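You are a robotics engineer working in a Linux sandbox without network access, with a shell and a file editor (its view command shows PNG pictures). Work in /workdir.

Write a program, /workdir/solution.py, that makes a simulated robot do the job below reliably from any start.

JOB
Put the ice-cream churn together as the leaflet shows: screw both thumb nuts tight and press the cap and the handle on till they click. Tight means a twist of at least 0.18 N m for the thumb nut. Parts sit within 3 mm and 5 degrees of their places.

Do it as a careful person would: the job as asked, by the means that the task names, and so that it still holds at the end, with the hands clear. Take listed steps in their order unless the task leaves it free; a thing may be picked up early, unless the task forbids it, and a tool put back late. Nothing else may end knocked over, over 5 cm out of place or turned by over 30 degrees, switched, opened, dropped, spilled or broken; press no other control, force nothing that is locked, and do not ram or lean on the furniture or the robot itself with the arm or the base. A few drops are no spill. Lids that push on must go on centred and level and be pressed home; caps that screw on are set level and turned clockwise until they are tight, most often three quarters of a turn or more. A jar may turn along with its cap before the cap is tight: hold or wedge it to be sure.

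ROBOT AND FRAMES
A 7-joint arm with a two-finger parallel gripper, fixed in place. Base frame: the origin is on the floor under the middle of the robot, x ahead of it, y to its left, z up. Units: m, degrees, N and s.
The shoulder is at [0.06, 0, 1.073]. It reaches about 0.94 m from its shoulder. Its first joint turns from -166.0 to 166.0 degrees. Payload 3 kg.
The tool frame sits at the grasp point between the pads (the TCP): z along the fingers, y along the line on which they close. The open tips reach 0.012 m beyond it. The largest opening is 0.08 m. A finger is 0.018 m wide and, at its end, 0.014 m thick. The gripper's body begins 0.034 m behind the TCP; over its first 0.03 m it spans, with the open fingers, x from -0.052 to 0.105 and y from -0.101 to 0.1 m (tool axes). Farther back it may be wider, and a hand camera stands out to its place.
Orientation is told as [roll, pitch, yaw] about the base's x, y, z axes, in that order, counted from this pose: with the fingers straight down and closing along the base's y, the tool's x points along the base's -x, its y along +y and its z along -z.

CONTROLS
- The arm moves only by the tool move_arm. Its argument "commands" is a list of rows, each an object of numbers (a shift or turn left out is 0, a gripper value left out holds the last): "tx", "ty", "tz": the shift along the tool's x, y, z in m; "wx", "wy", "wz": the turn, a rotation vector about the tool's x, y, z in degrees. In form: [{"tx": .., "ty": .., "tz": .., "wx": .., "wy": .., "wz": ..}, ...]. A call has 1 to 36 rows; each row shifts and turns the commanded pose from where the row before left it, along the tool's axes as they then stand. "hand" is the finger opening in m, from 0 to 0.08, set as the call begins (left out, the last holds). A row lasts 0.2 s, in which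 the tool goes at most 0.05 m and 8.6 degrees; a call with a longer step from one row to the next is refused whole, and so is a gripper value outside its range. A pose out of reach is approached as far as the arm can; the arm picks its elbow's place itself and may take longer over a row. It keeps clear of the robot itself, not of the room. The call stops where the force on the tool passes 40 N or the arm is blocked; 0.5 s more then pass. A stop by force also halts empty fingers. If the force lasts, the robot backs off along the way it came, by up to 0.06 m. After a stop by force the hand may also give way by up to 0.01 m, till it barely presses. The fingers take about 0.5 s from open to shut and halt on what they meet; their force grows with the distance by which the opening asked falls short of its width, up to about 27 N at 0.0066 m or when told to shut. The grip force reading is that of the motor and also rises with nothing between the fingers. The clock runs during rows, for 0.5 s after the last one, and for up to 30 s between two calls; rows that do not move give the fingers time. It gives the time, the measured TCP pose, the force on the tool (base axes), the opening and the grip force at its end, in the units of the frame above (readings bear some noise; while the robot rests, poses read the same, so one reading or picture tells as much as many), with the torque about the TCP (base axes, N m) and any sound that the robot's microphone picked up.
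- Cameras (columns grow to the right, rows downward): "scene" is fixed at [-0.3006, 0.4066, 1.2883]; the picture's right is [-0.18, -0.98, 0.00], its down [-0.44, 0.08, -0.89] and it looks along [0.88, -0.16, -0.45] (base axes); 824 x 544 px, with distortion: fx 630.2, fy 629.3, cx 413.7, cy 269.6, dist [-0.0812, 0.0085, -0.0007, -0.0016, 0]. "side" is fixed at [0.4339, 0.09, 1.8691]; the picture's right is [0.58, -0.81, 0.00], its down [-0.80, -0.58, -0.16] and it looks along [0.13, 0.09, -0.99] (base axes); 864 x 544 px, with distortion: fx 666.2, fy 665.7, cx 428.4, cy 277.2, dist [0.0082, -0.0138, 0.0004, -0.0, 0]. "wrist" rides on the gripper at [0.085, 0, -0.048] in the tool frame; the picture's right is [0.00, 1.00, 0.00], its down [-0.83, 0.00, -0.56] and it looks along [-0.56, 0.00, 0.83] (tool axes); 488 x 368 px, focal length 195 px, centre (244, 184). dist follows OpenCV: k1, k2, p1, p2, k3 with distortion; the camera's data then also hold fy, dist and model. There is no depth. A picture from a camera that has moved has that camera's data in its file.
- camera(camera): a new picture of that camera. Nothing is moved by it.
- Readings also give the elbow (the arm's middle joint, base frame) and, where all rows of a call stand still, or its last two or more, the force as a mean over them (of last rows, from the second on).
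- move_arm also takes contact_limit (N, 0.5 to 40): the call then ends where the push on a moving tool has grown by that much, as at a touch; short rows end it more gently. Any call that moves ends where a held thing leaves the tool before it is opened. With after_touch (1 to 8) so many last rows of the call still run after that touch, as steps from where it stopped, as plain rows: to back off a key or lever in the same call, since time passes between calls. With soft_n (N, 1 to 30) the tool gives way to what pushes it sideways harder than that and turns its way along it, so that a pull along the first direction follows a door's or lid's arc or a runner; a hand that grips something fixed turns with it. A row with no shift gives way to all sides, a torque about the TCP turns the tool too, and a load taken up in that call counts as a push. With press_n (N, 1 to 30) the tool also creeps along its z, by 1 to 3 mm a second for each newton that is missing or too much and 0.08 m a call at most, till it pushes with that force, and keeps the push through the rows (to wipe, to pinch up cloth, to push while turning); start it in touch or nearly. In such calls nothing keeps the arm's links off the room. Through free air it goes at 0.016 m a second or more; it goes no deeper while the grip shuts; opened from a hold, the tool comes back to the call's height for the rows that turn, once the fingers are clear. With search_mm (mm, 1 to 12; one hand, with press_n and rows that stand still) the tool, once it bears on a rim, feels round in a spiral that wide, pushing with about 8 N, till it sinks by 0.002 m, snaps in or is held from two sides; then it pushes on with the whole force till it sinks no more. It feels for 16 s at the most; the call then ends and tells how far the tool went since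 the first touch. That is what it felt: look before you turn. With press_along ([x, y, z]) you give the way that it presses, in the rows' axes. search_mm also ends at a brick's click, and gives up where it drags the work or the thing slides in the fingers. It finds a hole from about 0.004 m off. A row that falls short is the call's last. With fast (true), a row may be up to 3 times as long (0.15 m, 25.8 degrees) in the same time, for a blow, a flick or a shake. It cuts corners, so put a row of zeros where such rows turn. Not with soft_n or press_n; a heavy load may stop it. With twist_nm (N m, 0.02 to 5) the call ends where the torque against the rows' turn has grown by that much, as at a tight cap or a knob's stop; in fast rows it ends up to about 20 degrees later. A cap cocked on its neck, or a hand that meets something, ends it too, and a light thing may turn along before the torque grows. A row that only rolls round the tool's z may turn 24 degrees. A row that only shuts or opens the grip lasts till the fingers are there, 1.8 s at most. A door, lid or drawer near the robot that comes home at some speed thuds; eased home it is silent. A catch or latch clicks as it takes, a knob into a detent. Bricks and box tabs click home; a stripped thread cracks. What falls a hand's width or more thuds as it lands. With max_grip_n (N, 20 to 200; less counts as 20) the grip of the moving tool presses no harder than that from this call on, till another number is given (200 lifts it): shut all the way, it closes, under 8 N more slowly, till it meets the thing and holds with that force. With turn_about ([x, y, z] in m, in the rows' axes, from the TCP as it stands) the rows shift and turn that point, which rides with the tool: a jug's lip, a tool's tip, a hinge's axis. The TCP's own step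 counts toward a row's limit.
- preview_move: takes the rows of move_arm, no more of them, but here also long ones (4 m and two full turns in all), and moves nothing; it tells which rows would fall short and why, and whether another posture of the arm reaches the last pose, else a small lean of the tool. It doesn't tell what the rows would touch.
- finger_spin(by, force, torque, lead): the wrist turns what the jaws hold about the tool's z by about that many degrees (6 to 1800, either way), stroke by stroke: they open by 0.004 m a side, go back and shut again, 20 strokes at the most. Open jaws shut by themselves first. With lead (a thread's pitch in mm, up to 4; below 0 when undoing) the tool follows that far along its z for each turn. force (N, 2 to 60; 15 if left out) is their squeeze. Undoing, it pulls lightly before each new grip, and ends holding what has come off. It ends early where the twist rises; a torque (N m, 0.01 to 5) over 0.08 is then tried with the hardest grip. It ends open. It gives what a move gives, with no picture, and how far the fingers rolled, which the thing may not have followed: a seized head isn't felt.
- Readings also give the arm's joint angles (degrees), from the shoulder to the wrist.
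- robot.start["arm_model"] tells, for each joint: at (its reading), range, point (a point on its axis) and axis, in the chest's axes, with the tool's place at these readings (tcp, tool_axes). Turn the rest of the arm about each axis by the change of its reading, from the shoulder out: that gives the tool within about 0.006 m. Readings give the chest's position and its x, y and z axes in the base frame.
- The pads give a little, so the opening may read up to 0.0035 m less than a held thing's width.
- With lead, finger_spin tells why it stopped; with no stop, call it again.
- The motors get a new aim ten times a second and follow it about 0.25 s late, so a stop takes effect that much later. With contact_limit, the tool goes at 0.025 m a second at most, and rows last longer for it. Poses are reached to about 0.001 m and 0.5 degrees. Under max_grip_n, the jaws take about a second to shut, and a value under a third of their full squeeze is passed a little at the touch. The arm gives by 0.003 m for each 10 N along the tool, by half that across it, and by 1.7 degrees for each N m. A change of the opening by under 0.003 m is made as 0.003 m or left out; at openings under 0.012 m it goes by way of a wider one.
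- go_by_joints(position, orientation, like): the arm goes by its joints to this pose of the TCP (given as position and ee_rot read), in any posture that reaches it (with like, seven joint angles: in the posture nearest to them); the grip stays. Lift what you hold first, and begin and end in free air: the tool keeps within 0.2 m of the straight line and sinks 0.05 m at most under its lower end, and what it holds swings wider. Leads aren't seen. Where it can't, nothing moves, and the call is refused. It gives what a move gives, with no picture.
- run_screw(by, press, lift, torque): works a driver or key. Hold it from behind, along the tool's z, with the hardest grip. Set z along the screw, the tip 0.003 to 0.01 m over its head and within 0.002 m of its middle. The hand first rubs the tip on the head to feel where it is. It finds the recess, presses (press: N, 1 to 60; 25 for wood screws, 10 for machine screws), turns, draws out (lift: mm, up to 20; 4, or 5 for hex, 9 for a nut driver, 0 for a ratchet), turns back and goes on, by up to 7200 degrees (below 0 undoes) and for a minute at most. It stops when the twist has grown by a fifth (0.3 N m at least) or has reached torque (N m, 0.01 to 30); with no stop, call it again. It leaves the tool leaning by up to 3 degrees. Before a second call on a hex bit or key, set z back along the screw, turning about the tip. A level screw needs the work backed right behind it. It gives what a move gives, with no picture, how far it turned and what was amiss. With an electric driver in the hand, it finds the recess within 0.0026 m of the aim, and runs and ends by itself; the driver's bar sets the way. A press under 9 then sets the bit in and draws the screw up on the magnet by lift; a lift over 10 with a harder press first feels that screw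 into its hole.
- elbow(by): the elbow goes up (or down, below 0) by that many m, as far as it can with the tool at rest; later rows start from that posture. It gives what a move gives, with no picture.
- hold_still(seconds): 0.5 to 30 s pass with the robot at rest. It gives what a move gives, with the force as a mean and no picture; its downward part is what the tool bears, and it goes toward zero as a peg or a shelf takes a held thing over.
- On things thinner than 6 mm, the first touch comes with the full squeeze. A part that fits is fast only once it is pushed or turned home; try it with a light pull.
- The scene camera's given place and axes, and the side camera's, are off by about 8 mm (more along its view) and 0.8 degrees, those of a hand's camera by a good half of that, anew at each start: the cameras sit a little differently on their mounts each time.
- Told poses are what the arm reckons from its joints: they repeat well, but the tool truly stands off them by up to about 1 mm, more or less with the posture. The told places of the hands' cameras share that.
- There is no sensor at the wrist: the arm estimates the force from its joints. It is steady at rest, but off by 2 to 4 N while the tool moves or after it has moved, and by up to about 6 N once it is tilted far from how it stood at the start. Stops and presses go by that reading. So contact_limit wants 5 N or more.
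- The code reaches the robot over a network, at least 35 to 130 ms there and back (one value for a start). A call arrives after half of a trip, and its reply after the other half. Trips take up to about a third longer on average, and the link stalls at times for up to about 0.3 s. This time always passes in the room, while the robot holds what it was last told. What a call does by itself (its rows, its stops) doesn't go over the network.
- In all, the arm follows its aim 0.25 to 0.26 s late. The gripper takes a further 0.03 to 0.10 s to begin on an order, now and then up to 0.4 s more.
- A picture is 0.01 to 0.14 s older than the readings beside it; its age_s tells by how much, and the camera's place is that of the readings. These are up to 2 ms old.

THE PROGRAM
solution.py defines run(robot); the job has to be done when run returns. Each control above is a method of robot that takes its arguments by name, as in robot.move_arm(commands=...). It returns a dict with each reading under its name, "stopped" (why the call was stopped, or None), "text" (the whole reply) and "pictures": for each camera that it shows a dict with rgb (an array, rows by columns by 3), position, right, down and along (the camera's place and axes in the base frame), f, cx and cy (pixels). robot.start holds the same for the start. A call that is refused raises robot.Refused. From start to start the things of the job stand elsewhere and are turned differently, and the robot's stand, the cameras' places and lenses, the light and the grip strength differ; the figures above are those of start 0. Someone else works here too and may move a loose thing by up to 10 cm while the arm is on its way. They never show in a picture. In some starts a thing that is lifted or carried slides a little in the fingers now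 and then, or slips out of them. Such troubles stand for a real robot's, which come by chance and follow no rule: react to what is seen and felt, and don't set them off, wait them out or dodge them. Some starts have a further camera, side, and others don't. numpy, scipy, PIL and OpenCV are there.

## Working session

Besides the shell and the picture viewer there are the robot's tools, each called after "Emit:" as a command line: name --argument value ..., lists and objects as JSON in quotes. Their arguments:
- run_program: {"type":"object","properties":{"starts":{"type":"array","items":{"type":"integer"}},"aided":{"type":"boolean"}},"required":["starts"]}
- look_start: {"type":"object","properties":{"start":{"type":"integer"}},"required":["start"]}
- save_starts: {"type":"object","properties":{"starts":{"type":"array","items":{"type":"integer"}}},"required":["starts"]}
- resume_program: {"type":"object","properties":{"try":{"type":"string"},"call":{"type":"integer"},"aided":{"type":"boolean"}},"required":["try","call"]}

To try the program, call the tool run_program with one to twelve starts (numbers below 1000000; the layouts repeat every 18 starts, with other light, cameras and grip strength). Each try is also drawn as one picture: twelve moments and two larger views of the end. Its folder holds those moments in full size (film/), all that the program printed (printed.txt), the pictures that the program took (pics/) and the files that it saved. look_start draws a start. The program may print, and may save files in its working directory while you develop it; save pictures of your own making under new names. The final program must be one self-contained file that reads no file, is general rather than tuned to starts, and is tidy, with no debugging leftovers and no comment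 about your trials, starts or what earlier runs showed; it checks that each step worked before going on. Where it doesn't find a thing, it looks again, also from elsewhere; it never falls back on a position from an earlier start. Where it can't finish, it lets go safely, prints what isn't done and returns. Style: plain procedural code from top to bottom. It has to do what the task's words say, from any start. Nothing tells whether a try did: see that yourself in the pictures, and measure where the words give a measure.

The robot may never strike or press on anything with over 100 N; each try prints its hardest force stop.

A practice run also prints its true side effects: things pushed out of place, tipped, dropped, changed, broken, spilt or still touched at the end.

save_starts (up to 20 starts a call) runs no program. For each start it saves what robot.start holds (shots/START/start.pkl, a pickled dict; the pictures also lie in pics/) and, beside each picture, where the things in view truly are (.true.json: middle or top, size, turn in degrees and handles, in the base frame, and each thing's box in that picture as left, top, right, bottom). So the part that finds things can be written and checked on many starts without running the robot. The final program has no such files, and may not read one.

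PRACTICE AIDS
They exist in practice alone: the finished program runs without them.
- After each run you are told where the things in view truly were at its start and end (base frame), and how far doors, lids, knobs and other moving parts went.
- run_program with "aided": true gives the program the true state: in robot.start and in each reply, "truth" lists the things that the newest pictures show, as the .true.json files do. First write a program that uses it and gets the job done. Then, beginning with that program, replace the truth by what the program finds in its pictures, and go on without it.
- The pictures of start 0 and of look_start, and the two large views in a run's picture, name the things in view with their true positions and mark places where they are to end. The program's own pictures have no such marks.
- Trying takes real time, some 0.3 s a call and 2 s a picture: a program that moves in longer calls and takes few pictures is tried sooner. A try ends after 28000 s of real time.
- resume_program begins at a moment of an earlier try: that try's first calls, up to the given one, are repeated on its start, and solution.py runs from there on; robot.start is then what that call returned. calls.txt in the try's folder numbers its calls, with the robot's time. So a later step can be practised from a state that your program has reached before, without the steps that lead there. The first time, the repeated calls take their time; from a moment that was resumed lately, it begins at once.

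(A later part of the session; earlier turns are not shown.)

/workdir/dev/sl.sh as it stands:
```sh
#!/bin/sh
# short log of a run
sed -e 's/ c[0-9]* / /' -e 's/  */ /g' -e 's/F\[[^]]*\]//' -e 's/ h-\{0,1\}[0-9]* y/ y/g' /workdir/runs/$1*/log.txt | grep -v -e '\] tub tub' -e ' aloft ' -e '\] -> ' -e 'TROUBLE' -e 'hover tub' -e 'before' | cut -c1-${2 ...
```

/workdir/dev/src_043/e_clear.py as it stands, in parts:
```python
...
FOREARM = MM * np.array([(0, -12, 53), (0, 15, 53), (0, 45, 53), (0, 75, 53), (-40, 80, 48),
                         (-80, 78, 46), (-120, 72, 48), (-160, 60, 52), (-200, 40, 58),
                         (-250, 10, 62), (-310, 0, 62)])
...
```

Emit:
run_program --starts '[93,105,100,104,106,103]' --aided true

```text
start 93: the program ran to its end; ended at 1814 s after 800 calls; force stops 0; side effects: none; picture: runs/043_start93/film.png
truly, at the start (base frame, m): churn tub middle [0.607, 0.279, 0.829], turned -50.0 degrees; churn can middle [0.506, 0.15, 0.796], turned -133.0 degrees; churn dasher middle [0.394, 0.556, 0.843], turned -39.0 degrees; can lid middle [0.525, 0.541, 0.762], turned -33.0 degrees; churn bridge middle [0.793, 0.206, 0.756], turned -122.0 degrees; white bush middle [0.849, 0.035, 0.76], turned -45.0 degrees; red crank middle [0.82, 0.101, 0.765], turned 4.0 degrees; thumb nut middle [0.929, 0.153, 0.748], turned -167.0 degrees; thumb nut middle [0.83, -0.066, 0.753], turned 51.0 degrees; shaft cap middle [0.773, -0.098, 0.758], turned 55.0 degrees; crank handle middle [0.874, 0.173, 0.757], turned 13.0 degrees; dasher board middle [0.382, 0.47, 0.752], turned -39.0 degrees
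truly, at the end (base frame, m): churn tub middle [0.605, 0.279, 0.829], turned -50.0 degrees; churn can middle [0.605, 0.28, 0.81], turned -170.0 degrees; churn dasher middle [0.605, 0.28, 0.851], turned -49.0 degrees; can lid middle [0.606, 0.28, 0.872], turned 84.0 degrees; churn bridge middle [0.606, 0.279, 0.898], turned -50.0 degrees; white bush middle [0.606, 0.28, 0.904], turned -26.0 degrees; red crank middle [0.625, 0.257, 0.929], turned -49.0 degrees; thumb nut middle [0.668, 0.203, 0.912], turned 31.0 degrees; thumb nut middle [0.543, 0.354, 0.912], turned 4.0 degrees; shaft cap middle [0.606, 0.28, 0.943], turned 77.0 degrees; crank handle middle [0.646, 0.232, 0.944], turned 53.0 degrees; crank board middle [0.776, 0.063, 0.75], turned -44.0 degrees; leaflet middle [0.849, 0.515, 0.873], turned -36.0 degrees; dasher board middle [0.382, 0.47, 0.752], turned -39.0 degrees

start 105: the program ran to its end; ended at 2638 s after 1196 calls; force stops 0; side effects: none; picture: runs/043_start105/film.png
truly, at the start (base frame, m): churn tub middle [0.545, 0.43, 0.829], turned -41.0 degrees; churn can middle [0.281, 0.543, 0.806], turned 52.0 degrees; churn dasher middle [0.301, 0.673, 0.843], turned -38.0 degrees; can lid middle [0.161, 0.623, 0.762], turned 164.0 degrees; churn bridge middle [0.868, 0.326, 0.746], turned 125.0 degrees; white bush middle [0.778, 0.177, 0.76], turned -45.0 degrees; red crank middle [0.595, 0.159, 0.765], turned -171.0 degrees; thumb nut middle [0.752, 0.239, 0.758], turned -57.0 degrees; thumb nut middle [0.627, 0.051, 0.748], turned 55.0 degrees; shaft cap middle [0.742, 0.083, 0.758], turned 108.0 degrees; crank handle middle [0.79, 0.277, 0.762], turned -16.0 degrees; dasher board middle [0.29, 0.586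, 0.752], turned -38.0 degrees
truly, at the end (base frame, m): churn tub middle [0.545, 0.429, 0.829], turned -41.0 degrees; churn can middle [0.544, 0.43, 0.81], turned 34.0 degrees; churn dasher middle [0.545, 0.43, 0.851], turned -41.0 degrees; can lid middle [0.545, 0.43, 0.872], turned -78.0 degrees; churn bridge middle [0.546, 0.429, 0.898], turned 139.0 degrees; white bush middle [0.546, 0.429, 0.905], turned -9.0 degrees; red crank middle [0.568, 0.409, 0.929], turned -41.0 degrees; thumb nut middle [0.619, 0.365, 0.912], turned -74.0 degrees; thumb nut middle [0.471, 0.493, 0.912], turned 72.0 degrees; shaft cap middle [0.546, 0.429, 0.943], turned 116.0 degrees; crank handle middle [0.593, 0.387, 0.944], turned -98.0 degrees; crank board middle [0.697, 0.204, 0.75], turned -43.0 degrees; leaflet middle [0.789, 0.648, 0.873], turned -41.0 degrees

start 100: the program ran to its end; ended at 1597 s after 671 calls; force stops 0; side effects: none; picture: runs/043_start100/film.png
truly, at the start (base frame, m): churn tub middle [0.567, 0.389, 0.829], turned -48.0 degrees; churn can middle [0.27, 0.407, 0.806], turned 101.0 degrees; churn dasher middle [0.36, 0.597, 0.843], turned -44.0 degrees; can lid middle [0.163, 0.512, 0.76], turned 128.0 degrees; churn bridge middle [0.779, 0.23, 0.756], turned -115.0 degrees; white bush middle [0.784, 0.108, 0.76], turned -35.0 degrees; red crank middle [0.543, 0.132, 0.755], turned 56.0 degrees; thumb nut middle [0.436, 0.196, 0.748], turned 103.0 degrees; thumb nut middle [0.656, 0.012, 0.758], turned 36.0 degrees; shaft cap middle [0.773, 0.022, 0.758], turned 67.0 degrees; crank handle middle [0.743, -0.034, 0.762], turned 50.0 degrees; dasher board middle [0.339, 0.512, 0.752], turned -44.0 degrees
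truly, at the end (base frame, m): churn tub middle [0.566, 0.388, 0.829], turned -47.0 degrees; churn can middle [0.565, 0.388, 0.81], turned 60.0 degrees; churn dasher middle [0.565, 0.389, 0.851], turned -47.0 degrees; can lid middle [0.566, 0.388, 0.872], turned -118.0 degrees; churn bridge middle [0.566, 0.388, 0.898], turned -48.0 degrees; white bush middle [0.565, 0.389, 0.905], turned 0.0 degrees; red crank middle [0.586, 0.366, 0.929], turned -47.0 degrees; thumb nut middle [0.633, 0.316, 0.912], turned 76.0 degrees; thumb nut middle [0.5, 0.46, 0.912], turned 75.0 degrees; shaft cap middle [0.565, 0.388, 0.943], turned 122.0 degrees; crank handle middle [0.607, 0.343, 0.945], turned -38.0 degrees; leaflet middle [0.789, 0.614, 0.873], turned -55.0 degrees; crank board middle [0.71, 0.123, 0.75], turned -35.0 degrees; dasher board middle [0.339, 0.512, 0.752], turned -44.0 degrees

start 104: the program ran to its end; ended at 1547 s after 699 calls; force stops 0; side effects: none; picture: runs/043_start104/film.png
truly, at the start (base frame, m): churn tub middle [0.549, 0.274, 0.829], turned -52.0 degrees; churn can middle [0.455, 0.502, 0.802], turned -45.0 degrees; churn dasher middle [0.346, 0.505, 0.843], turned -54.0 degrees; can lid middle [0.239, 0.294, 0.761], turned 56.0 degrees; churn bridge middle [0.797, 0.141, 0.756], turned -39.0 degrees; white bush middle [0.778, 0.035, 0.76], turned -45.0 degrees; red crank middle [0.75, -0.115, 0.76], turned 101.0 degrees; thumb nut middle [0.357, 0.231, 0.748], turned -68.0 degrees; thumb nut middle [0.725, 0.009, 0.758], turned 162.0 degrees; shaft cap middle [0.559, -0.01, 0.748], turned -172.0 degrees; crank handle middle [0.785, -0.019, 0.762], turned 114.0 degrees; crank board middle [0.707, 0.063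, 0.75], turned -45.0 degrees
truly, at the end (base frame, m): churn tub middle [0.547, 0.273, 0.829], turned -52.0 degrees; churn can middle [0.547, 0.274, 0.81], turned -103.0 degrees; churn dasher middle [0.546, 0.273, 0.851], turned -52.0 degrees; can lid middle [0.547, 0.273, 0.872], turned 49.0 degrees; churn bridge middle [0.547, 0.272, 0.898], turned -52.0 degrees; white bush middle [0.547, 0.273, 0.905], turned -10.0 degrees; red crank middle [0.565, 0.249, 0.929], turned -52.0 degrees; thumb nut middle [0.486, 0.35, 0.912], turned -95.0 degrees; thumb nut middle [0.608, 0.196, 0.912], turned 154.0 degrees; shaft cap middle [0.547, 0.272, 0.943], turned -154.0 degrees; crank handle middle [0.584, 0.223, 0.944], turned -65.0 degrees; crank board middle [0.707, 0.063, 0.75], turned -45.0 degrees; leaflet middle [0.779, 0.522, 0.873], turned -47.0 degrees; dasher board middle [0.312, 0.425, 0.752], turned -54.0 degrees

start 106: the program ran to its end; ended at 1447 s after 644 calls; force stops 0; side effects: none; picture: runs/043_start106/film.png
truly, at the start (base frame, m): churn tub middle [0.461, 0.311, 0.829], turned -48.0 degrees; churn can middle [0.309, 0.221, 0.796], turned -114.0 degrees; churn dasher middle [0.266, 0.542, 0.843], turned -49.0 degrees; can lid middle [0.235, 0.411, 0.764], turned -153.0 degrees; churn bridge middle [0.742, -0.108, 0.746], turned 21.0 degrees; white bush middle [0.707, 0.035, 0.76], turned -45.0 degrees; red crank middle [0.393, 0.148, 0.755], turned 35.0 degrees; thumb nut middle [0.638, -0.059, 0.758], turned 37.0 degrees; thumb nut middle [0.786, 0.153, 0.748], turned 162.0 degrees; shaft cap middle [0.59, 0.018, 0.758], turned -110.0 degrees; crank handle middle [0.676, 0.242, 0.752], turned -91.0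 degrees; crank board middle [0.636, 0.064, 0.75], turned -45.0 degrees
truly, at the end (base frame, m): churn tub middle [0.459, 0.311, 0.829], turned -49.0 degrees; churn can middle [0.458, 0.312, 0.81], turned -120.0 degrees; churn dasher middle [0.458, 0.312, 0.851], turned -48.0 degrees; can lid middle [0.458, 0.311, 0.872], turned 176.0 degrees; churn bridge middle [0.459, 0.312, 0.898], turned 131.0 degrees; white bush middle [0.459, 0.311, 0.905], turned -19.0 degrees; red crank middle [0.479, 0.289, 0.929], turned -48.0 degrees; thumb nut middle [0.395, 0.385, 0.912], turned 85.0 degrees; thumb nut middle [0.523, 0.237, 0.912], turned 167.0 degrees; shaft cap middle [0.459, 0.311, 0.943], turned -71.0 degrees; crank handle middle [0.5, 0.265, 0.944], turned -11.0 degrees; leaflet middle [0.697, 0.499, 0.873], turned -48.0 degrees; crank board middle [0.636, 0.064, 0.75], turned -45.0 degrees; dasher board middle [0.238, 0.459, 0.752], turned -49.0 degrees

start 103: the program ran to its end; ended at 1479 s after 648 calls; force stops 0; side effects: none; picture: runs/043_start103/film.png
truly, at the start (base frame, m): churn tub middle [0.509, 0.289, 0.829], turned -47.0 degrees; churn can middle [0.303, 0.233, 0.802], turned 55.0 degrees; churn dasher middle [0.298, 0.5, 0.843], turned -44.0 degrees; can lid middle [0.16, 0.479, 0.762], turned -116.0 degrees; churn bridge middle [0.829, 0.071, 0.753], turned 176.0 degrees; white bush middle [0.729, -0.021, 0.76], turned -48.0 degrees; red crank middle [0.704, -0.102, 0.765], turned 131.0 degrees; thumb nut middle [0.716, 0.233, 0.748], turned -49.0 degrees; thumb nut middle [0.373, 0.139, 0.748], turned -103.0 degrees; shaft cap middle [0.501, 0.045, 0.748], turned -19.0 degrees; crank handle middle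 [0.461, 0.022, 0.752], turned -179.0 degrees; crank board middle [0.659, 0.011, 0.75], turned -48.0 degrees
truly, at the end (base frame, m): churn tub middle [0.509, 0.288, 0.829], turned -47.0 degrees; churn can middle [0.508, 0.289, 0.81], turned 51.0 degrees; churn dasher middle [0.508, 0.288, 0.851], turned -46.0 degrees; can lid middle [0.509, 0.289, 0.872], turned -30.0 degrees; churn bridge middle [0.509, 0.289, 0.898], turned 133.0 degrees; white bush middle [0.508, 0.288, 0.904], turned 7.0 degrees; red crank middle [0.529, 0.266, 0.929], turned -46.0 degrees; thumb nut middle [0.576, 0.217, 0.912], turned -64.0 degrees; thumb nut middle [0.441, 0.359, 0.912], turned -100.0 degrees; shaft cap middle [0.509, 0.288, 0.943], turned -14.0 degrees; crank handle middle [0.551, 0.242, 0.944], turned -52.0 degrees; leaflet middle [0.746, 0.519, 0.873], turned -30.0 degrees; dasher board middle [0.279, 0.415, 0.752], turned -44.0 degrees; crank board middle [0.659, 0.011, 0.75], turned -48.0 degrees
```

```bash
cd /workdir; cp -r src dev/src_043; python3 dev/ev.py 043 | cut -c1-2500; grep -c "leant" runs/043*/log.txt; grep -h "leant\|out of reach\|REFUSED" runs/043*/log.txt | cut -c1-220
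```

```text
100 : searched crank 0.36 [526.7 108.3 740.2] t1.3 | err [-0.4 1.1 -0.2] true t0 y56.0 | 1170/p87 restand | searched crank 0.36 [317.4 432. 750.7] t0.3 | err [-1.5 0.5 0.3] true t0 y90.0 | The churn is put together.
103 : 141/p21 can 2 slip s0.43 3.2mm 0.0° err [-1.4 -0.5 3.4] true t1 | 143/p22 can 2 slip s0.37 5.6mm 0.0° err [-1.3 -0.5 5.6] true t1 | 236/p31 dasher 0 slip s0.45 7.4mm 0.0° err [-1.3 -0.3 7.7] true t0 | handle moved [0.554, 0.245, 0.944] -> [0.551, 0.242, 0.944] | The churn is put together.
104 : searched dasher 0.38 [345.5 504.5 750.4] t0.2 | err [-0.3 -0.3 -0.1] true t0 y-54.0 | searched lid 0.25 [240.9 296.6 747.4] t15.4 | err [-0.9 -0.1 0.4] true t16 y56.0 | searched nut 1 0.40 [723.8 8.9 749.5] t1.0 | err [-1.2 0. -0.5] true t0 y162.0 | searched crank 0.36 [ 754.6 -141.5 740.9] t7.5 | err [-0.9 0.2 -0.6] true t7 y101.0 | 1352/p111 handle 6 the tub is no longer where it was  w24.4 | handle: the tub is no longer where it was | 1473/p125 handle 5 nudges   4 [ 1.4 -0.4  1. ] F[1 | The churn is put together.
105 : searched can 0.36 [280.5 543.1 749.7] t0.3 | err [-0.6 0.4 -0.3] true t0 y52.0 | searched dasher 0.37 [301.1 673.4 750.2] t0.2 | err [-0.1 0.5 -0.3] true t0 y-38.0 | 325/p36 dasher 0 slip s0.35 2.8mm 0.0° err [-1.6 0.9 2.9] true t1 | 426/p44 lid 6 the hand was stopped: stopped in row 5: the held thing left the tool;  | lid moved [0.161, 0.623, 0.762] -> [0.143, 0.641, 0.76] | find again lid 0.42 [0.42] [143.8 640.7 745.8] t5.9 | err [-0.4 0.6 0.2] true t6 y140.0 | 576/p67 lid 7 it slipped out of the fingers  w0.0 | find again lid 0.41 [0.41] [142.6 640.5 746. ] t5.8 | err [-0.5 0.5 0.4] true t6 y140.0 | searched lid 0.40 [143.4 640.4 746.4] t6.2 | err [0.2 0.3 0.9] true t6 y140.0 | 754/p91 lid 7 slip s0.37 1.6mm 0.0° err [0.4 0.1 1.3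] true t0 | 821/p98 restand | bridge moved [0.868, 0.326, 0.746] -> [0.814, 0.346, 0.746] | bridge moved [0.814, 0.346, 0.746] -> [0.772, 0.383, 0.746] | 1002/p110 restand | 1122/p122 bridge 2 slip s0.32 1.3mm -5.8° err [-1. 0.6 4.5] true t5 | searched nut 1 0.38 [752.2 239.8 749.9] t1.2 | err [ 0.1 0.6 -0.1] true t0 y-57.0 | 1212/p131 nut 1 slip s0.51 8.6mm 0.0° err [0. 0.9 8.1] true t1 | bush moved [0.778, 0.177, 0.76] -> [0.723, 0.135, 0.76] | searched bush 0.29 [777.5 177. 750.1] t0.9 | err [54.5 42.1 0.6] true t0 y-45.0 | 1746/p154 bush 1 it is no longer where it was  w43.7 | searched bush 0.43 [722.4 135.5 750.7] t0.4 | err [-0.5 0.6 1.2] true t0 y-45.0 | searched crank 0.39 [623.5 164.8 750.4] t1.0 | err [-0.6 1. -0. ] true t0 y-171.0 | searched cap 0.38 [742. 84.1 750.2] t0.4 | err [0.1 1.1 0.7] true t0 y108.0 | searched handle 0.38 [790.5 256. 761.1] t86.3 | err [-0. 0.9 0.5] true t86 y-16.0 | 2097/p194 handle 1 the hand was stopped: stopped in row 1: the held thing left the tool;  | find again handle 0.37 [0.37, 0.07] [786.6 258.6 762.3] t90.4 | err [-0.6 0.2 0.2] true t86 y-25.0 | searched handle 0.38 [787.7 259.3 761.2] t86.7 | err [-0.2 0.9 0.4] true t86 y-25.0 | 2227/p215 restand | 2254/p217 handle 6 slip s0.43 0.0mm 2.7° err [-0. 0.5 0. ] true t86 | 2259/p217 handle 6 the arm was stopped on its way  w0.0 the held thing left the tool; the | find again handle 0.36 [0.36, 0.1] [847.4 384.6 751.1] t87.4 | err [-0.5 0.7 0. ] true t86 y24.0 | searched handle 0.38 [847.6 384.4 750.7] t87.0 | err [-0.1 0.6 -0.2] true t86 y24.0 | 2387/p238 restand | handle moved [0.857, 0.364, 0.752] -> [0.845, 0.366, 0.752] | wide board moved [0.707, 0.205, 0.75] -> [0.697, 0.204, 0.75] | searched handle 0.35 [845.8 388. 750.7] t86
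106 : 1116/p85 bush 1 nudges   4 [0.3 0.1 0.5] F[-0.8 | bush moved [0.457, 0.311, 0.915] -> [0.459, 0.312, 0.904] | The churn is put together.
93 : searched dasher 0.33 [394. 555.5 750.3] t0.2 | err [-0.2 -0.3 -0.2] true t0 y-39.0 | 527/p54 restand | searched handle 0.37 [891.2 181. 748.9] t67.2 | err [-1.3 -0. 0.4] true t68 y13.0 | 587/p60 handle it is not seen in the fingers  w24.5 | nut 1: it is not seen in the fingers | 643/p67 restand | searched nut 1 0.43 [915.4 152.9 739.5] t0.4 | err [-0.6 -0.1 -0.5] true t0 y-174.0 | searched crank 0.40 [787.4 97.8 750.5] t0.5 | err [-1.2 -0.6 0.1] true t0 y5.0 | searched crank 0.30 [202.3 490.2 740.3] t0.9 | err [-0.1 -0.2 -0.2] true t0 y91.0 | searched handle 0.29 [385.4 421. 751.2] t0.3 | err [-0.4 -1. 1.1] true t0 y83.0 | The churn is put together.
runs/043_start100/log.txt:0
runs/043_start103/log.txt:0
runs/043_start104/log.txt:0
runs/043_start105/log.txt:0
runs/043_start106/log.txt:0
runs/043_start93/log.txt:0
[1357 c407 p111]   REFUSED joints  [  -1.2   26.4    4.6   92.    59.9  112.9 -127. ] [ 53.5   5.2   0.1 122.5  13.6  62.   46.2]
[365 c306 p38]   REFUSED joints  [  56.7   32.6   -8.4  112.8   -6.5    3.3 -164.9] [ 16.   55.5   0.1  35.2  26.2 120.5  43.5]
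[906 c430 p90]   REFUSED joints  [  7.6  76.    0.2  45.3  45.1  36.  105.8] [ 29.2  26.3  -0.1  91.  -37.8  80.8 -58.1]
```

```bash
cd /workdir; dev/sl.sh 043_start105 170 | awk '/2097/{f=1} f' | head -60; echo; dev/sl.sh 043_start105 170 | awk '/^\[821/{f=1} f' | head -22
```

```text
[2097 p194] carry: the hand was stopped: stopped in row 1: the held thing left the tool; the commanded pose is now the measured one  w0.0 stopped in row 1: the held thing
handle: the hand was stopped: stopped in row 1: the held thing left the tool; the commanded pose is now the measured one; trying again
[2155 p209] find again handle 0.37 [0.37, 0.07] [786.6 258.6 762.3] t90.4 y170.6 | err [-0.6 0.2 0.2] true t86 y-25.0
[2203 p212] measured handle 0.38 [787.6 259.3 761.2] t86.8 y167.9 | err [-0.2 0.9 0.4] true t86 y-25.0
[2203 p212] searched handle 0.38 [787.7 259.3 761.2] t86.7 y164.7 | err [-0.2 0.9 0.4] true t86 y-25.0
[2227 p215] measured crank 0.51 [546.3 430. 916.2] t2.6 y-41.6 | err [-0.2 1.1 0.7] true t2 y-42.0
[2227 p215] off seat handle [ 197.8 -107.7 -182.9] 88.03 -150.46
[2227 p215] restanding 
[2227 p215] plan handle 6.90 [792.7 293.9 766.1] t178.2 y-98.2 -> [303. 508. 765.7] t175.0 y180.0 [34.9 0. 6.1] goal tilt 90
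[2250 p216] shut [-0.3 0.8 0.2]  w24.6 
[2254 p217] in hand 0.43 slid 0.0 swung 2.7 w24.6 believed | err [-0. 0.5 0. ] true t86 y-24.0
[2254 p217] SLIPPED 
[2259 p217] carry: the arm was stopped on its way  w0.0 the held thing left the tool; the commanded pose is now the measured o ['heard: thud', 'stopped: the held thing le
handle: the arm was stopped on its way; trying again
[2317 p232] find again handle 0.36 [0.36, 0.1] [847.4 384.6 751.1] t87.4 y-11.4 | err [-0.5 0.7 0. ] true t86 y24.0
[2363 p235] measured handle 0.38 [847.6 384.4 750.6] t86.9 y-146.2 | err [-0.1 0.6 -0.2] true t86 y24.0
[2363 p235] searched handle 0.38 [847.6 384.4 750.7] t87.0 y-154.9 | err [-0.1 0.6 -0.2] true t86 y24.0
[2387 p238] measured crank 0.50 [546.1 429.8 916.4] t2.9 y-41.6 | err [-0.3 0.8 0.7] true t2 y-42.0
[2387 p238] off seat handle [ 264. -23.7 -193.4] 84.25 -104.61
[2387 p238] restanding 
[2387 p238] plan handle drag 0 [861.3 351.1 783.9] t135.0 y60.0 -> [771.3 351.1 783.9] t135.0 y60.0
[2412 p238] touched [-0.2 0.1 -3.9]  w0.0 stopped in row 9: the force on the tool changed by as much as was aske 
[2419 p238] dragged [-87.6 0.2 -29.2]  w0.0 
[2450 p241] measured handle 0.01 [771.5 386. 749.6] t68.1 y-91.8 | err [-75.3 -0.2 5.8] true t86 y3.0
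[2450 p241] searched handle 0.35 [845.8 388. 750.7] t86.4 y-5.8 | err [-0. 0.1 0. ] true t86 y3.0
[2480 p244] measured handle 0.39 [845.7 387.7 750.8] t87.0 y-176.5 | err [-0.3 -0.1 -0.1] true t86 y3.0
[2480 p244] searched handle 0.39 [845.7 387.7 750.8] t87.1 y-37.5 | err [-0.3 -0.1 -0. ] true t86 y3.0
[2506 p247] measured crank 0.50 [546.3 429.8 915.3] t2.5 y-42.0 | err [-0.2 1.1 0.1] true t2 y-42.0
[2506 p247] off seat handle [ 251.7 -23.1 -193.2] 87.15 -134.49
[2506 p247] plan handle 12.40 [841.3 354.2 763. ] t149.5 y95.6 -> [601.5 381.7 957.2] t118.1 y-45.1 [24.3 0. 26.5] goal tilt 3
[2520 p248] shut [-0.4 -0.4 0.2]  w24.6 
[2524 p249] in hand 0.40 slid -1.1 swung 0.7 w24.6 believed | err [-0.5 0.3 -1.7] true t88 y-2.0
[2534 p250] in hand 0.50 slid 0.5 swung -9.8 w24.6 believed | err [ 0.4 0.1 -1.4] true t6 y-98.0
[2534 p250] SLIPPED 
[2537 p251] in hand 0.51 slid 0.0 swung -0.0 w24.6 believed | err [-0.8 1.9 -0.6] true t6 y-99.0
[2542 p251] lowered 0 [ 0.4 -0.7 18.5]  w24.6 stopped in row 16: the force on the tool changed by as much as was ask 
[2543 p252] in hand 0.48 slid -1.9 swung 5.4 w24.6 believed | err [-1.6 1.1 -0.5] true t6 y-99.0
[2543 p252] SLIPPED 
[2547 p252] lowered 1 [ 0.3 0.4 18.8]  w24.6 stopped in row 8: the force on the tool changed by as much as was aske 
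[2548 p253] in hand 0.46 slid 0.3 swung -0.7 w24.6 believed | err [-0.5 1. 1.1] true t3 y-98.0
[2557 p253] lowered 2 [ 0.3 -0.9 0.1]  w24.6 stopped in row 29: the force on the tool changed by as much as was ask 
[2576 p256] measured handle 0.48 [591.9 388.6 924. ] t3.7 y102.8 | err [-0. 0.8 0.8] true t4 y-97.0
[2576 p256] off seat handle [ 0.1 -1.3 0.7] 2.24 144.67
[2589 p256] pressed 10 [ 0.3 -0.1 -5.1]  w0.0 
[2591 p256] pressed 15 [ 0.7 0.5 -6.9]  w0.0 
[2594 p256] pressed 20 [ 2. 0.5 -7.5]  w0.0 ['heard: snap']
[2612 p259] measured handle 0.47 [591.9 389.6 922.7] t3.9 y39.6 | err [-0.4 1.3 0.6] true t4 y-98.0
[2612 p259] off seat handle [-0.4 -0.8 -0.6] 3.61 81.54
[2634 p262] measured crank 0.51 [545.3 429.6 916. ] t3.8 y-41.4 | err [-0. 0.6 -0.1] true t4 y-41.0
[2634 p262] crank askew -0.53
saved handle t= 2633.5
The churn is put together.
saved end t= 2637.6

[821 p98] measured bridge 0.47 [867.9 326. 739.3] t0.4 y-55.2 | err [-0. 0. -0.7] true t0 y125.0
[821 p98] off seat bridge [ 323.2 -104.6 -152.2] 0.37 -14.62
[821 p98] restanding 
[821 p98] plan bridge drag 0 [827. 371.5 772.1] t146.8 y105.0 -> [770.6 392.1 772.1] t146.8 y105.0
[862 p98] touched [ 0.4 0.4 -2.9]  w0.0 stopped in row 7: the force on the tool changed by as much as was aske 
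[867 p98] dragged [-55.3 19.8 -2.7]  w0.0 
[886 p101] measured bridge 0.46 [813.6 347.2 739.3] t0.2 y-52.5 | err [-0.4 1.2 -0.7] true t0 y127.0
[911 p104] off seat bridge [ 269. -83.4 -152.2] 0.17 -11.92
[911 p104] restanding 
[911 p104] plan bridge drag 0 [798.7 350.5 769.2] t165.0 y90.0 -> [752.7 389.1 769.2] t165.0 y90.0
[955 p104] touched [ 0.1 0.3 -3.2]  w0.0 stopped in row 8: the force on the tool changed by as much as was aske 
[959 p104] dragged [-45.2 39.4 -3.6]  w0.0 
[980 p107] measured bridge 0.45 [771.2 383.8 739.4] t0.1 y-52.4 | err [-0.8 0.8 -0.6] true t0 y128.0
[1002 p110] off seat bridge [ 226.5 -46.8 -152.1] 0.11 -11.76
[1002 p110] restanding 
[1002 p110] plan bridge 7.00 [757.6 400.3 757. ] t169.2 y-51.7 -> [293. 576.9 765.8] t170.0 y-0.0 [23.9 -0. 12.4] goal tilt 0
[1025 p111] shut [ 0.5 0.4 -0.1]  w38.0 
[1030 p112] in hand 0.41 slid 0.7 swung -0.3 w38.0 believed | err [0.1 0.8 0.9] true t0 y128.0
[1040 p113] in hand 0.43 slid 1.0 swung -0.2 w38.0 believed | err [-0.8 0.3 0.5] true t4 y-180.0
[1047 p113] lowered 0 [0.5 0. 2.5]  w38.0 stopped in row 32: the force on the tool changed by as much as was ask 
[1068 p116] measured bridge 0.43 [314.8 577.6 749.8] t0.3 y0.0 | err [-0.1 0.6 -0.2] true t0 y180.0
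[1094 p119] off seat bridge [-230.1 147.1 -141.7] 0.32 40.68
```

```bash
cd /workdir; grep -n -B9 -A16 "no longer" runs/043_start104/log.txt | sed -e 's/ c[0-9]* / /' -e 's/  */ /g' | cut -c1-190 | head -50; echo; grep -h -B7 -A8 "carry:  it is not seen" runs/043_start93/log.txt | sed -e 's/ c[0-9]* / /' -e 's/  */ /g' | cut -c1-190; grep -h "hover tub" runs/043*/log.txt | awk '{print $6}' | sort -n | head -12 | tr '\n' ' '; echo; grep -h "in hand" runs/043*/log.txt | awk '{print $6}' | sort -n | head -20 | tr '\n' ' '
```

```text
155-saved cap t= 1302.2
156-[1323 p108] measured handle 0.44 [762.5 -21.4 760.9] t87.6 h7 y93.8 | err [-0.7 0.3 -0.2] true t86 y114.0
157-[1323 p108] off seat handle [ 199.1 -240.9 -182. ] 85.25 146.39
158-[1323 p108] plan handle 6.80 [797.9 -17. 765.2] t167.4 h-173 y-172.9 -> [587.6 219.2 957.4] t101.0 h128 y-54.9 [33.8 0. 12.1] goal tilt 4
159-[1333 p109] before 0.48 [ 0.2 -0. 0. ]
160-[1340 p109] shut [-0.4 -0.8 0.3] F[-0.9, -0.5, 2.0] w24.4 
161-[1344 p110] in hand 0.34 slid -1.2 swung -0.9 w24.4 believed | err [-0.2 -0.6 -0.7] true t87 y114.0
162-[1352 p111] in hand 0.34 slid -0.3 swung 0.0 w24.4 believed | err [ 0.1 -1.2 -0.2] true t4 y-62.0
163-[1352 p111] hover tub 0.00 [0. 0. 0.] | err [-0.9 -0.2 -0.9] true t0 y-52.0
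164:[1352 p111] carry: the tub is no longer where it was F[2.3, 2.7, 0.2] w24.4 
165-[1357 p111] REFUSED joints [ -1.2 26.4 4.6 92. 59.9 112.9 -127. ] [ 53.5 5.2 0.1 122.5 13.6 62. 46.2]
166-[1368 p112] in hand 0.33 slid -0.5 swung 0.7 w24.4 believed | err [ 0.1 -0.2 -0.6] true t90 y92.0
167-[1376 p112] lowered 0 [ 0.8 0.2 -0.3] F[-0.3, 0.8, 3.9] w24.4 stopped in row 33: the force on the tool changed by as much as was ask 
168:handle: the tub is no longer where it was; trying again
169-[1380 p112] TROUBLE F[-0.4, 0.1, -0.4] w40.6 
170-[1394 p115] measured handle 0.43 [305.1 438.2 760.7] t86.8 h1 y122.4 | err [-0.1 -0.4 -0. ] true t86 y108.0
171-[1412 p118] tub tub 0.44 [546.1 272.9 739.5] t0.0 h0 y-51.9 | err [-0.9 -0.1 -0.9] true t0 y-52.0
172-[1412 p118] measured crank 0.53 [546.9 272.1 915.6] t3.6 h-60 y-52.8 | err [-0.9 -0.1 -0.5] true t3 y-53.0
173-[1412 p118] off seat handle [-257.8 216.8 -181.6] 85.05 175.12
174-[1412 p118] plan handle 5.60 [338.7 438.9 766.7] t153.2 h-179 y-178.8 -> [587.6 218. 955.3] t116.4 h127 y-51.8 [27.3 0. 20.5] goal tilt 4
175-[1423 p119] before 0.52 [0.3 0.1 0. ]
176-[1430 p119] shut [-0.3 -0.5 0. ] F[-0.9, 0.2, 1.1] w24.8 
177-[1434 p120] in hand 0.24 slid 0.8 swung 1.2 w24.8 believed | err [ 0.2 -0. 0.7] true t85 y115.0
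178-[1446 p121] in hand 0.41 slid -0.2 swung 0.0 w24.8 believed | err [ 0. -0.1 -0.2] true t4 y-63.0
179-[1446 p121] hover tub 0.55 [-0.3 -0.2 0. ] | err [-0.9 -0.1 -0.9] true t0 y-52.0
180-[1450 p121] lowered 0 [-0.1 -0.2 19.5] F[1.2, 1.3, 3.8] w24.8 stopped in row 14: the force on the tool changed by as much as was ask 
181-[1451 p122] in hand 0.40 slid -0.3 swung 0.0 w24.8 believed | err [-0.3 -0.3 -0. ] true t4 y-63.0
182-[1455 p122] lowered 1 [ 0.8 0.4 19.6] F[1.4, 2.1, 4.1] w24.8 stopped in row 8: the force on the tool changed by as much as was aske 
183-[1456 p123] in hand 0.38 slid 0.0 swung 0.0 w24.8 believed | err [ 0. -1.1 -0.1] true t4 y-63.0
184-[1460 p123] lowered 2 [ 0. -0. 19.7] F[1.1, 1.4, 3.7] w24.8 stopped in row 7: the force on the tool changed by as much as was aske 

[548 p57] measured handle 0.37 [891.2 181. 748.9] t67.2 h-156 y147.7 | err [-1.3 -0.1 0.4] true t68 y13.0
[548 p57] searched handle 0.37 [891.2 181. 748.9] t67.2 h-157 y145.2 | err [-1.3 -0. 0.4] true t68 y13.0
[548 p57] plan handle aside [861.3 168. 765.5] t172.8 h24 y-156.4 -> [386.1 421.6 749.8] t0.0 h0 y90.0
[568 p58] before 0.44 [0.4 0.3 0. ]
[574 p58] shut [0.1 0.6 0.1] F[-0.8, -0.4, 0.8] w24.5 
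[578 p59] in hand 0.27 slid -0.5 swung 0.0 w24.5 believed | err [-1.1 -0.5 0.2] true t67 y6.0
[587 p60] in hand 0.21 slid 1.7 swung 0.0 w24.5 believed | err [-0. -0.1 0.6] true t1 y83.0
[587 p60] carry: it is not seen in the fingers F[-0.4, 1.5, 0.7] w24.5 
[591 p61] in hand 0.22 slid -3.4 swung 0.0 w24.5 believed | err [-0.3 -0.3 0.4] true t1 y83.0
nut 1: it is not seen in the fingers; trying again
[591 p61] TROUBLE F[-1.3, 1.0, 2.1] w24.5 
[619 p64] measured nut 1 0.45 [927.6 152.2 739. ] t2.2 h26 y39.7 | err [-1.1 -0.6 -1. ] true t0 y-167.0
[643 p67] tub tub 0.48 [605.8 278.8 740. ] t0.0 h0 y-50.4 | err [-1.2 -0.2 -0.4] true t0 y-50.0
[643 p67] off seat nut 1 [ 259.6 -50.8 -165. ] 2.17 90.09
[643 p67] restanding 
[643 p67] plan nut 1 drag 0.08 [892.4 179.7 773.7] t150.0 h60 y60.0 -> [840.5 209.7 773.7] t150.0 h60 y60.0
0.00 0.38 0.43 0.43 0.44 0.44 0.44 0.44 0.47 0.48 0.48 0.48 
handle handle 0.21 0.22 0.23 0.24 0.25 0.26 0.26 0.27 0.28 0.30 0.31 0.32 0.32 0.33 0.33 0.33 0.34 0.34 
```

```bash
cd /workdir; ls; ls src dev; wc -l src/*; cat build.sh
```

```text
build.sh
dev
pics
runs
shots
solution.py
src
start0
tab.py
v
dev:
ba.py
base.py
dbg.py
drop.py
e1.py
e2.py
e3.py
e4.py
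eng.py
ev.py
g1.py
g2.py
g3.py
h.py
hand.pkl
kin.py
lib.py
mounts.pkl
ortho.py
pv.py
sheet.py
sl.sh
src_031
src_042
src_043
t_all.py
t_aloft.py
t_arm.py
t_arm2.py
t_arm3.py
t_b.py
t_cal.py
t_close.py
t_col.py
t_dbg.py
t_dbg2.py
t_far.py
t_find.py
t_grip.py
t_grip2.py
t_hand.py
t_hand2.py
t_hand3.py
t_ik.py
t_leaf.py
t_lie.py
t_lie2.py
t_lk.py
t_mc.py
t_mc2.py
t_n.py
t_n2.py
t_plan.py
t_rec.py
t_show.py
t_sw.py
t_time.py
t_tk.py
t_tk2.py
t_tr.py
t_trav.py
t_x.py
trav.pkl
x0.py
x1.py
x2.py
x3.py
x4.py
x5.py
x6.py
x7.py
x8.py

src:
a_geom.py
b_parts.py
c_vision.py
d_arm.py
e_clear.py
f_travel.py
g_find.py
h_plan.py
i_look.py
j_steps.py
   83 src/a_geom.py
  109 src/b_parts.py
  231 src/c_vision.py
  127 src/d_arm.py
  124 src/e_clear.py
  123 src/f_travel.py
  390 src/g_find.py
  328 src/h_plan.py
  216 src/i_look.py
  421 src/j_steps.py
 2152 total
#!/bin/sh
# build.sh            -> clean solution.py (lines ending in #D are dropped)
# build.sh FILES...   -> solution.py with the #D lines and the dev files
cd /workdir
if [ $# -eq 0 ]; then cat src/*.py | grep -v '#D$' > solution.py; else cat src/*.py "$@" > solution.py; fi
python3 -c "import ast;ast.parse(open('/workdir/solution.py').read())"
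```

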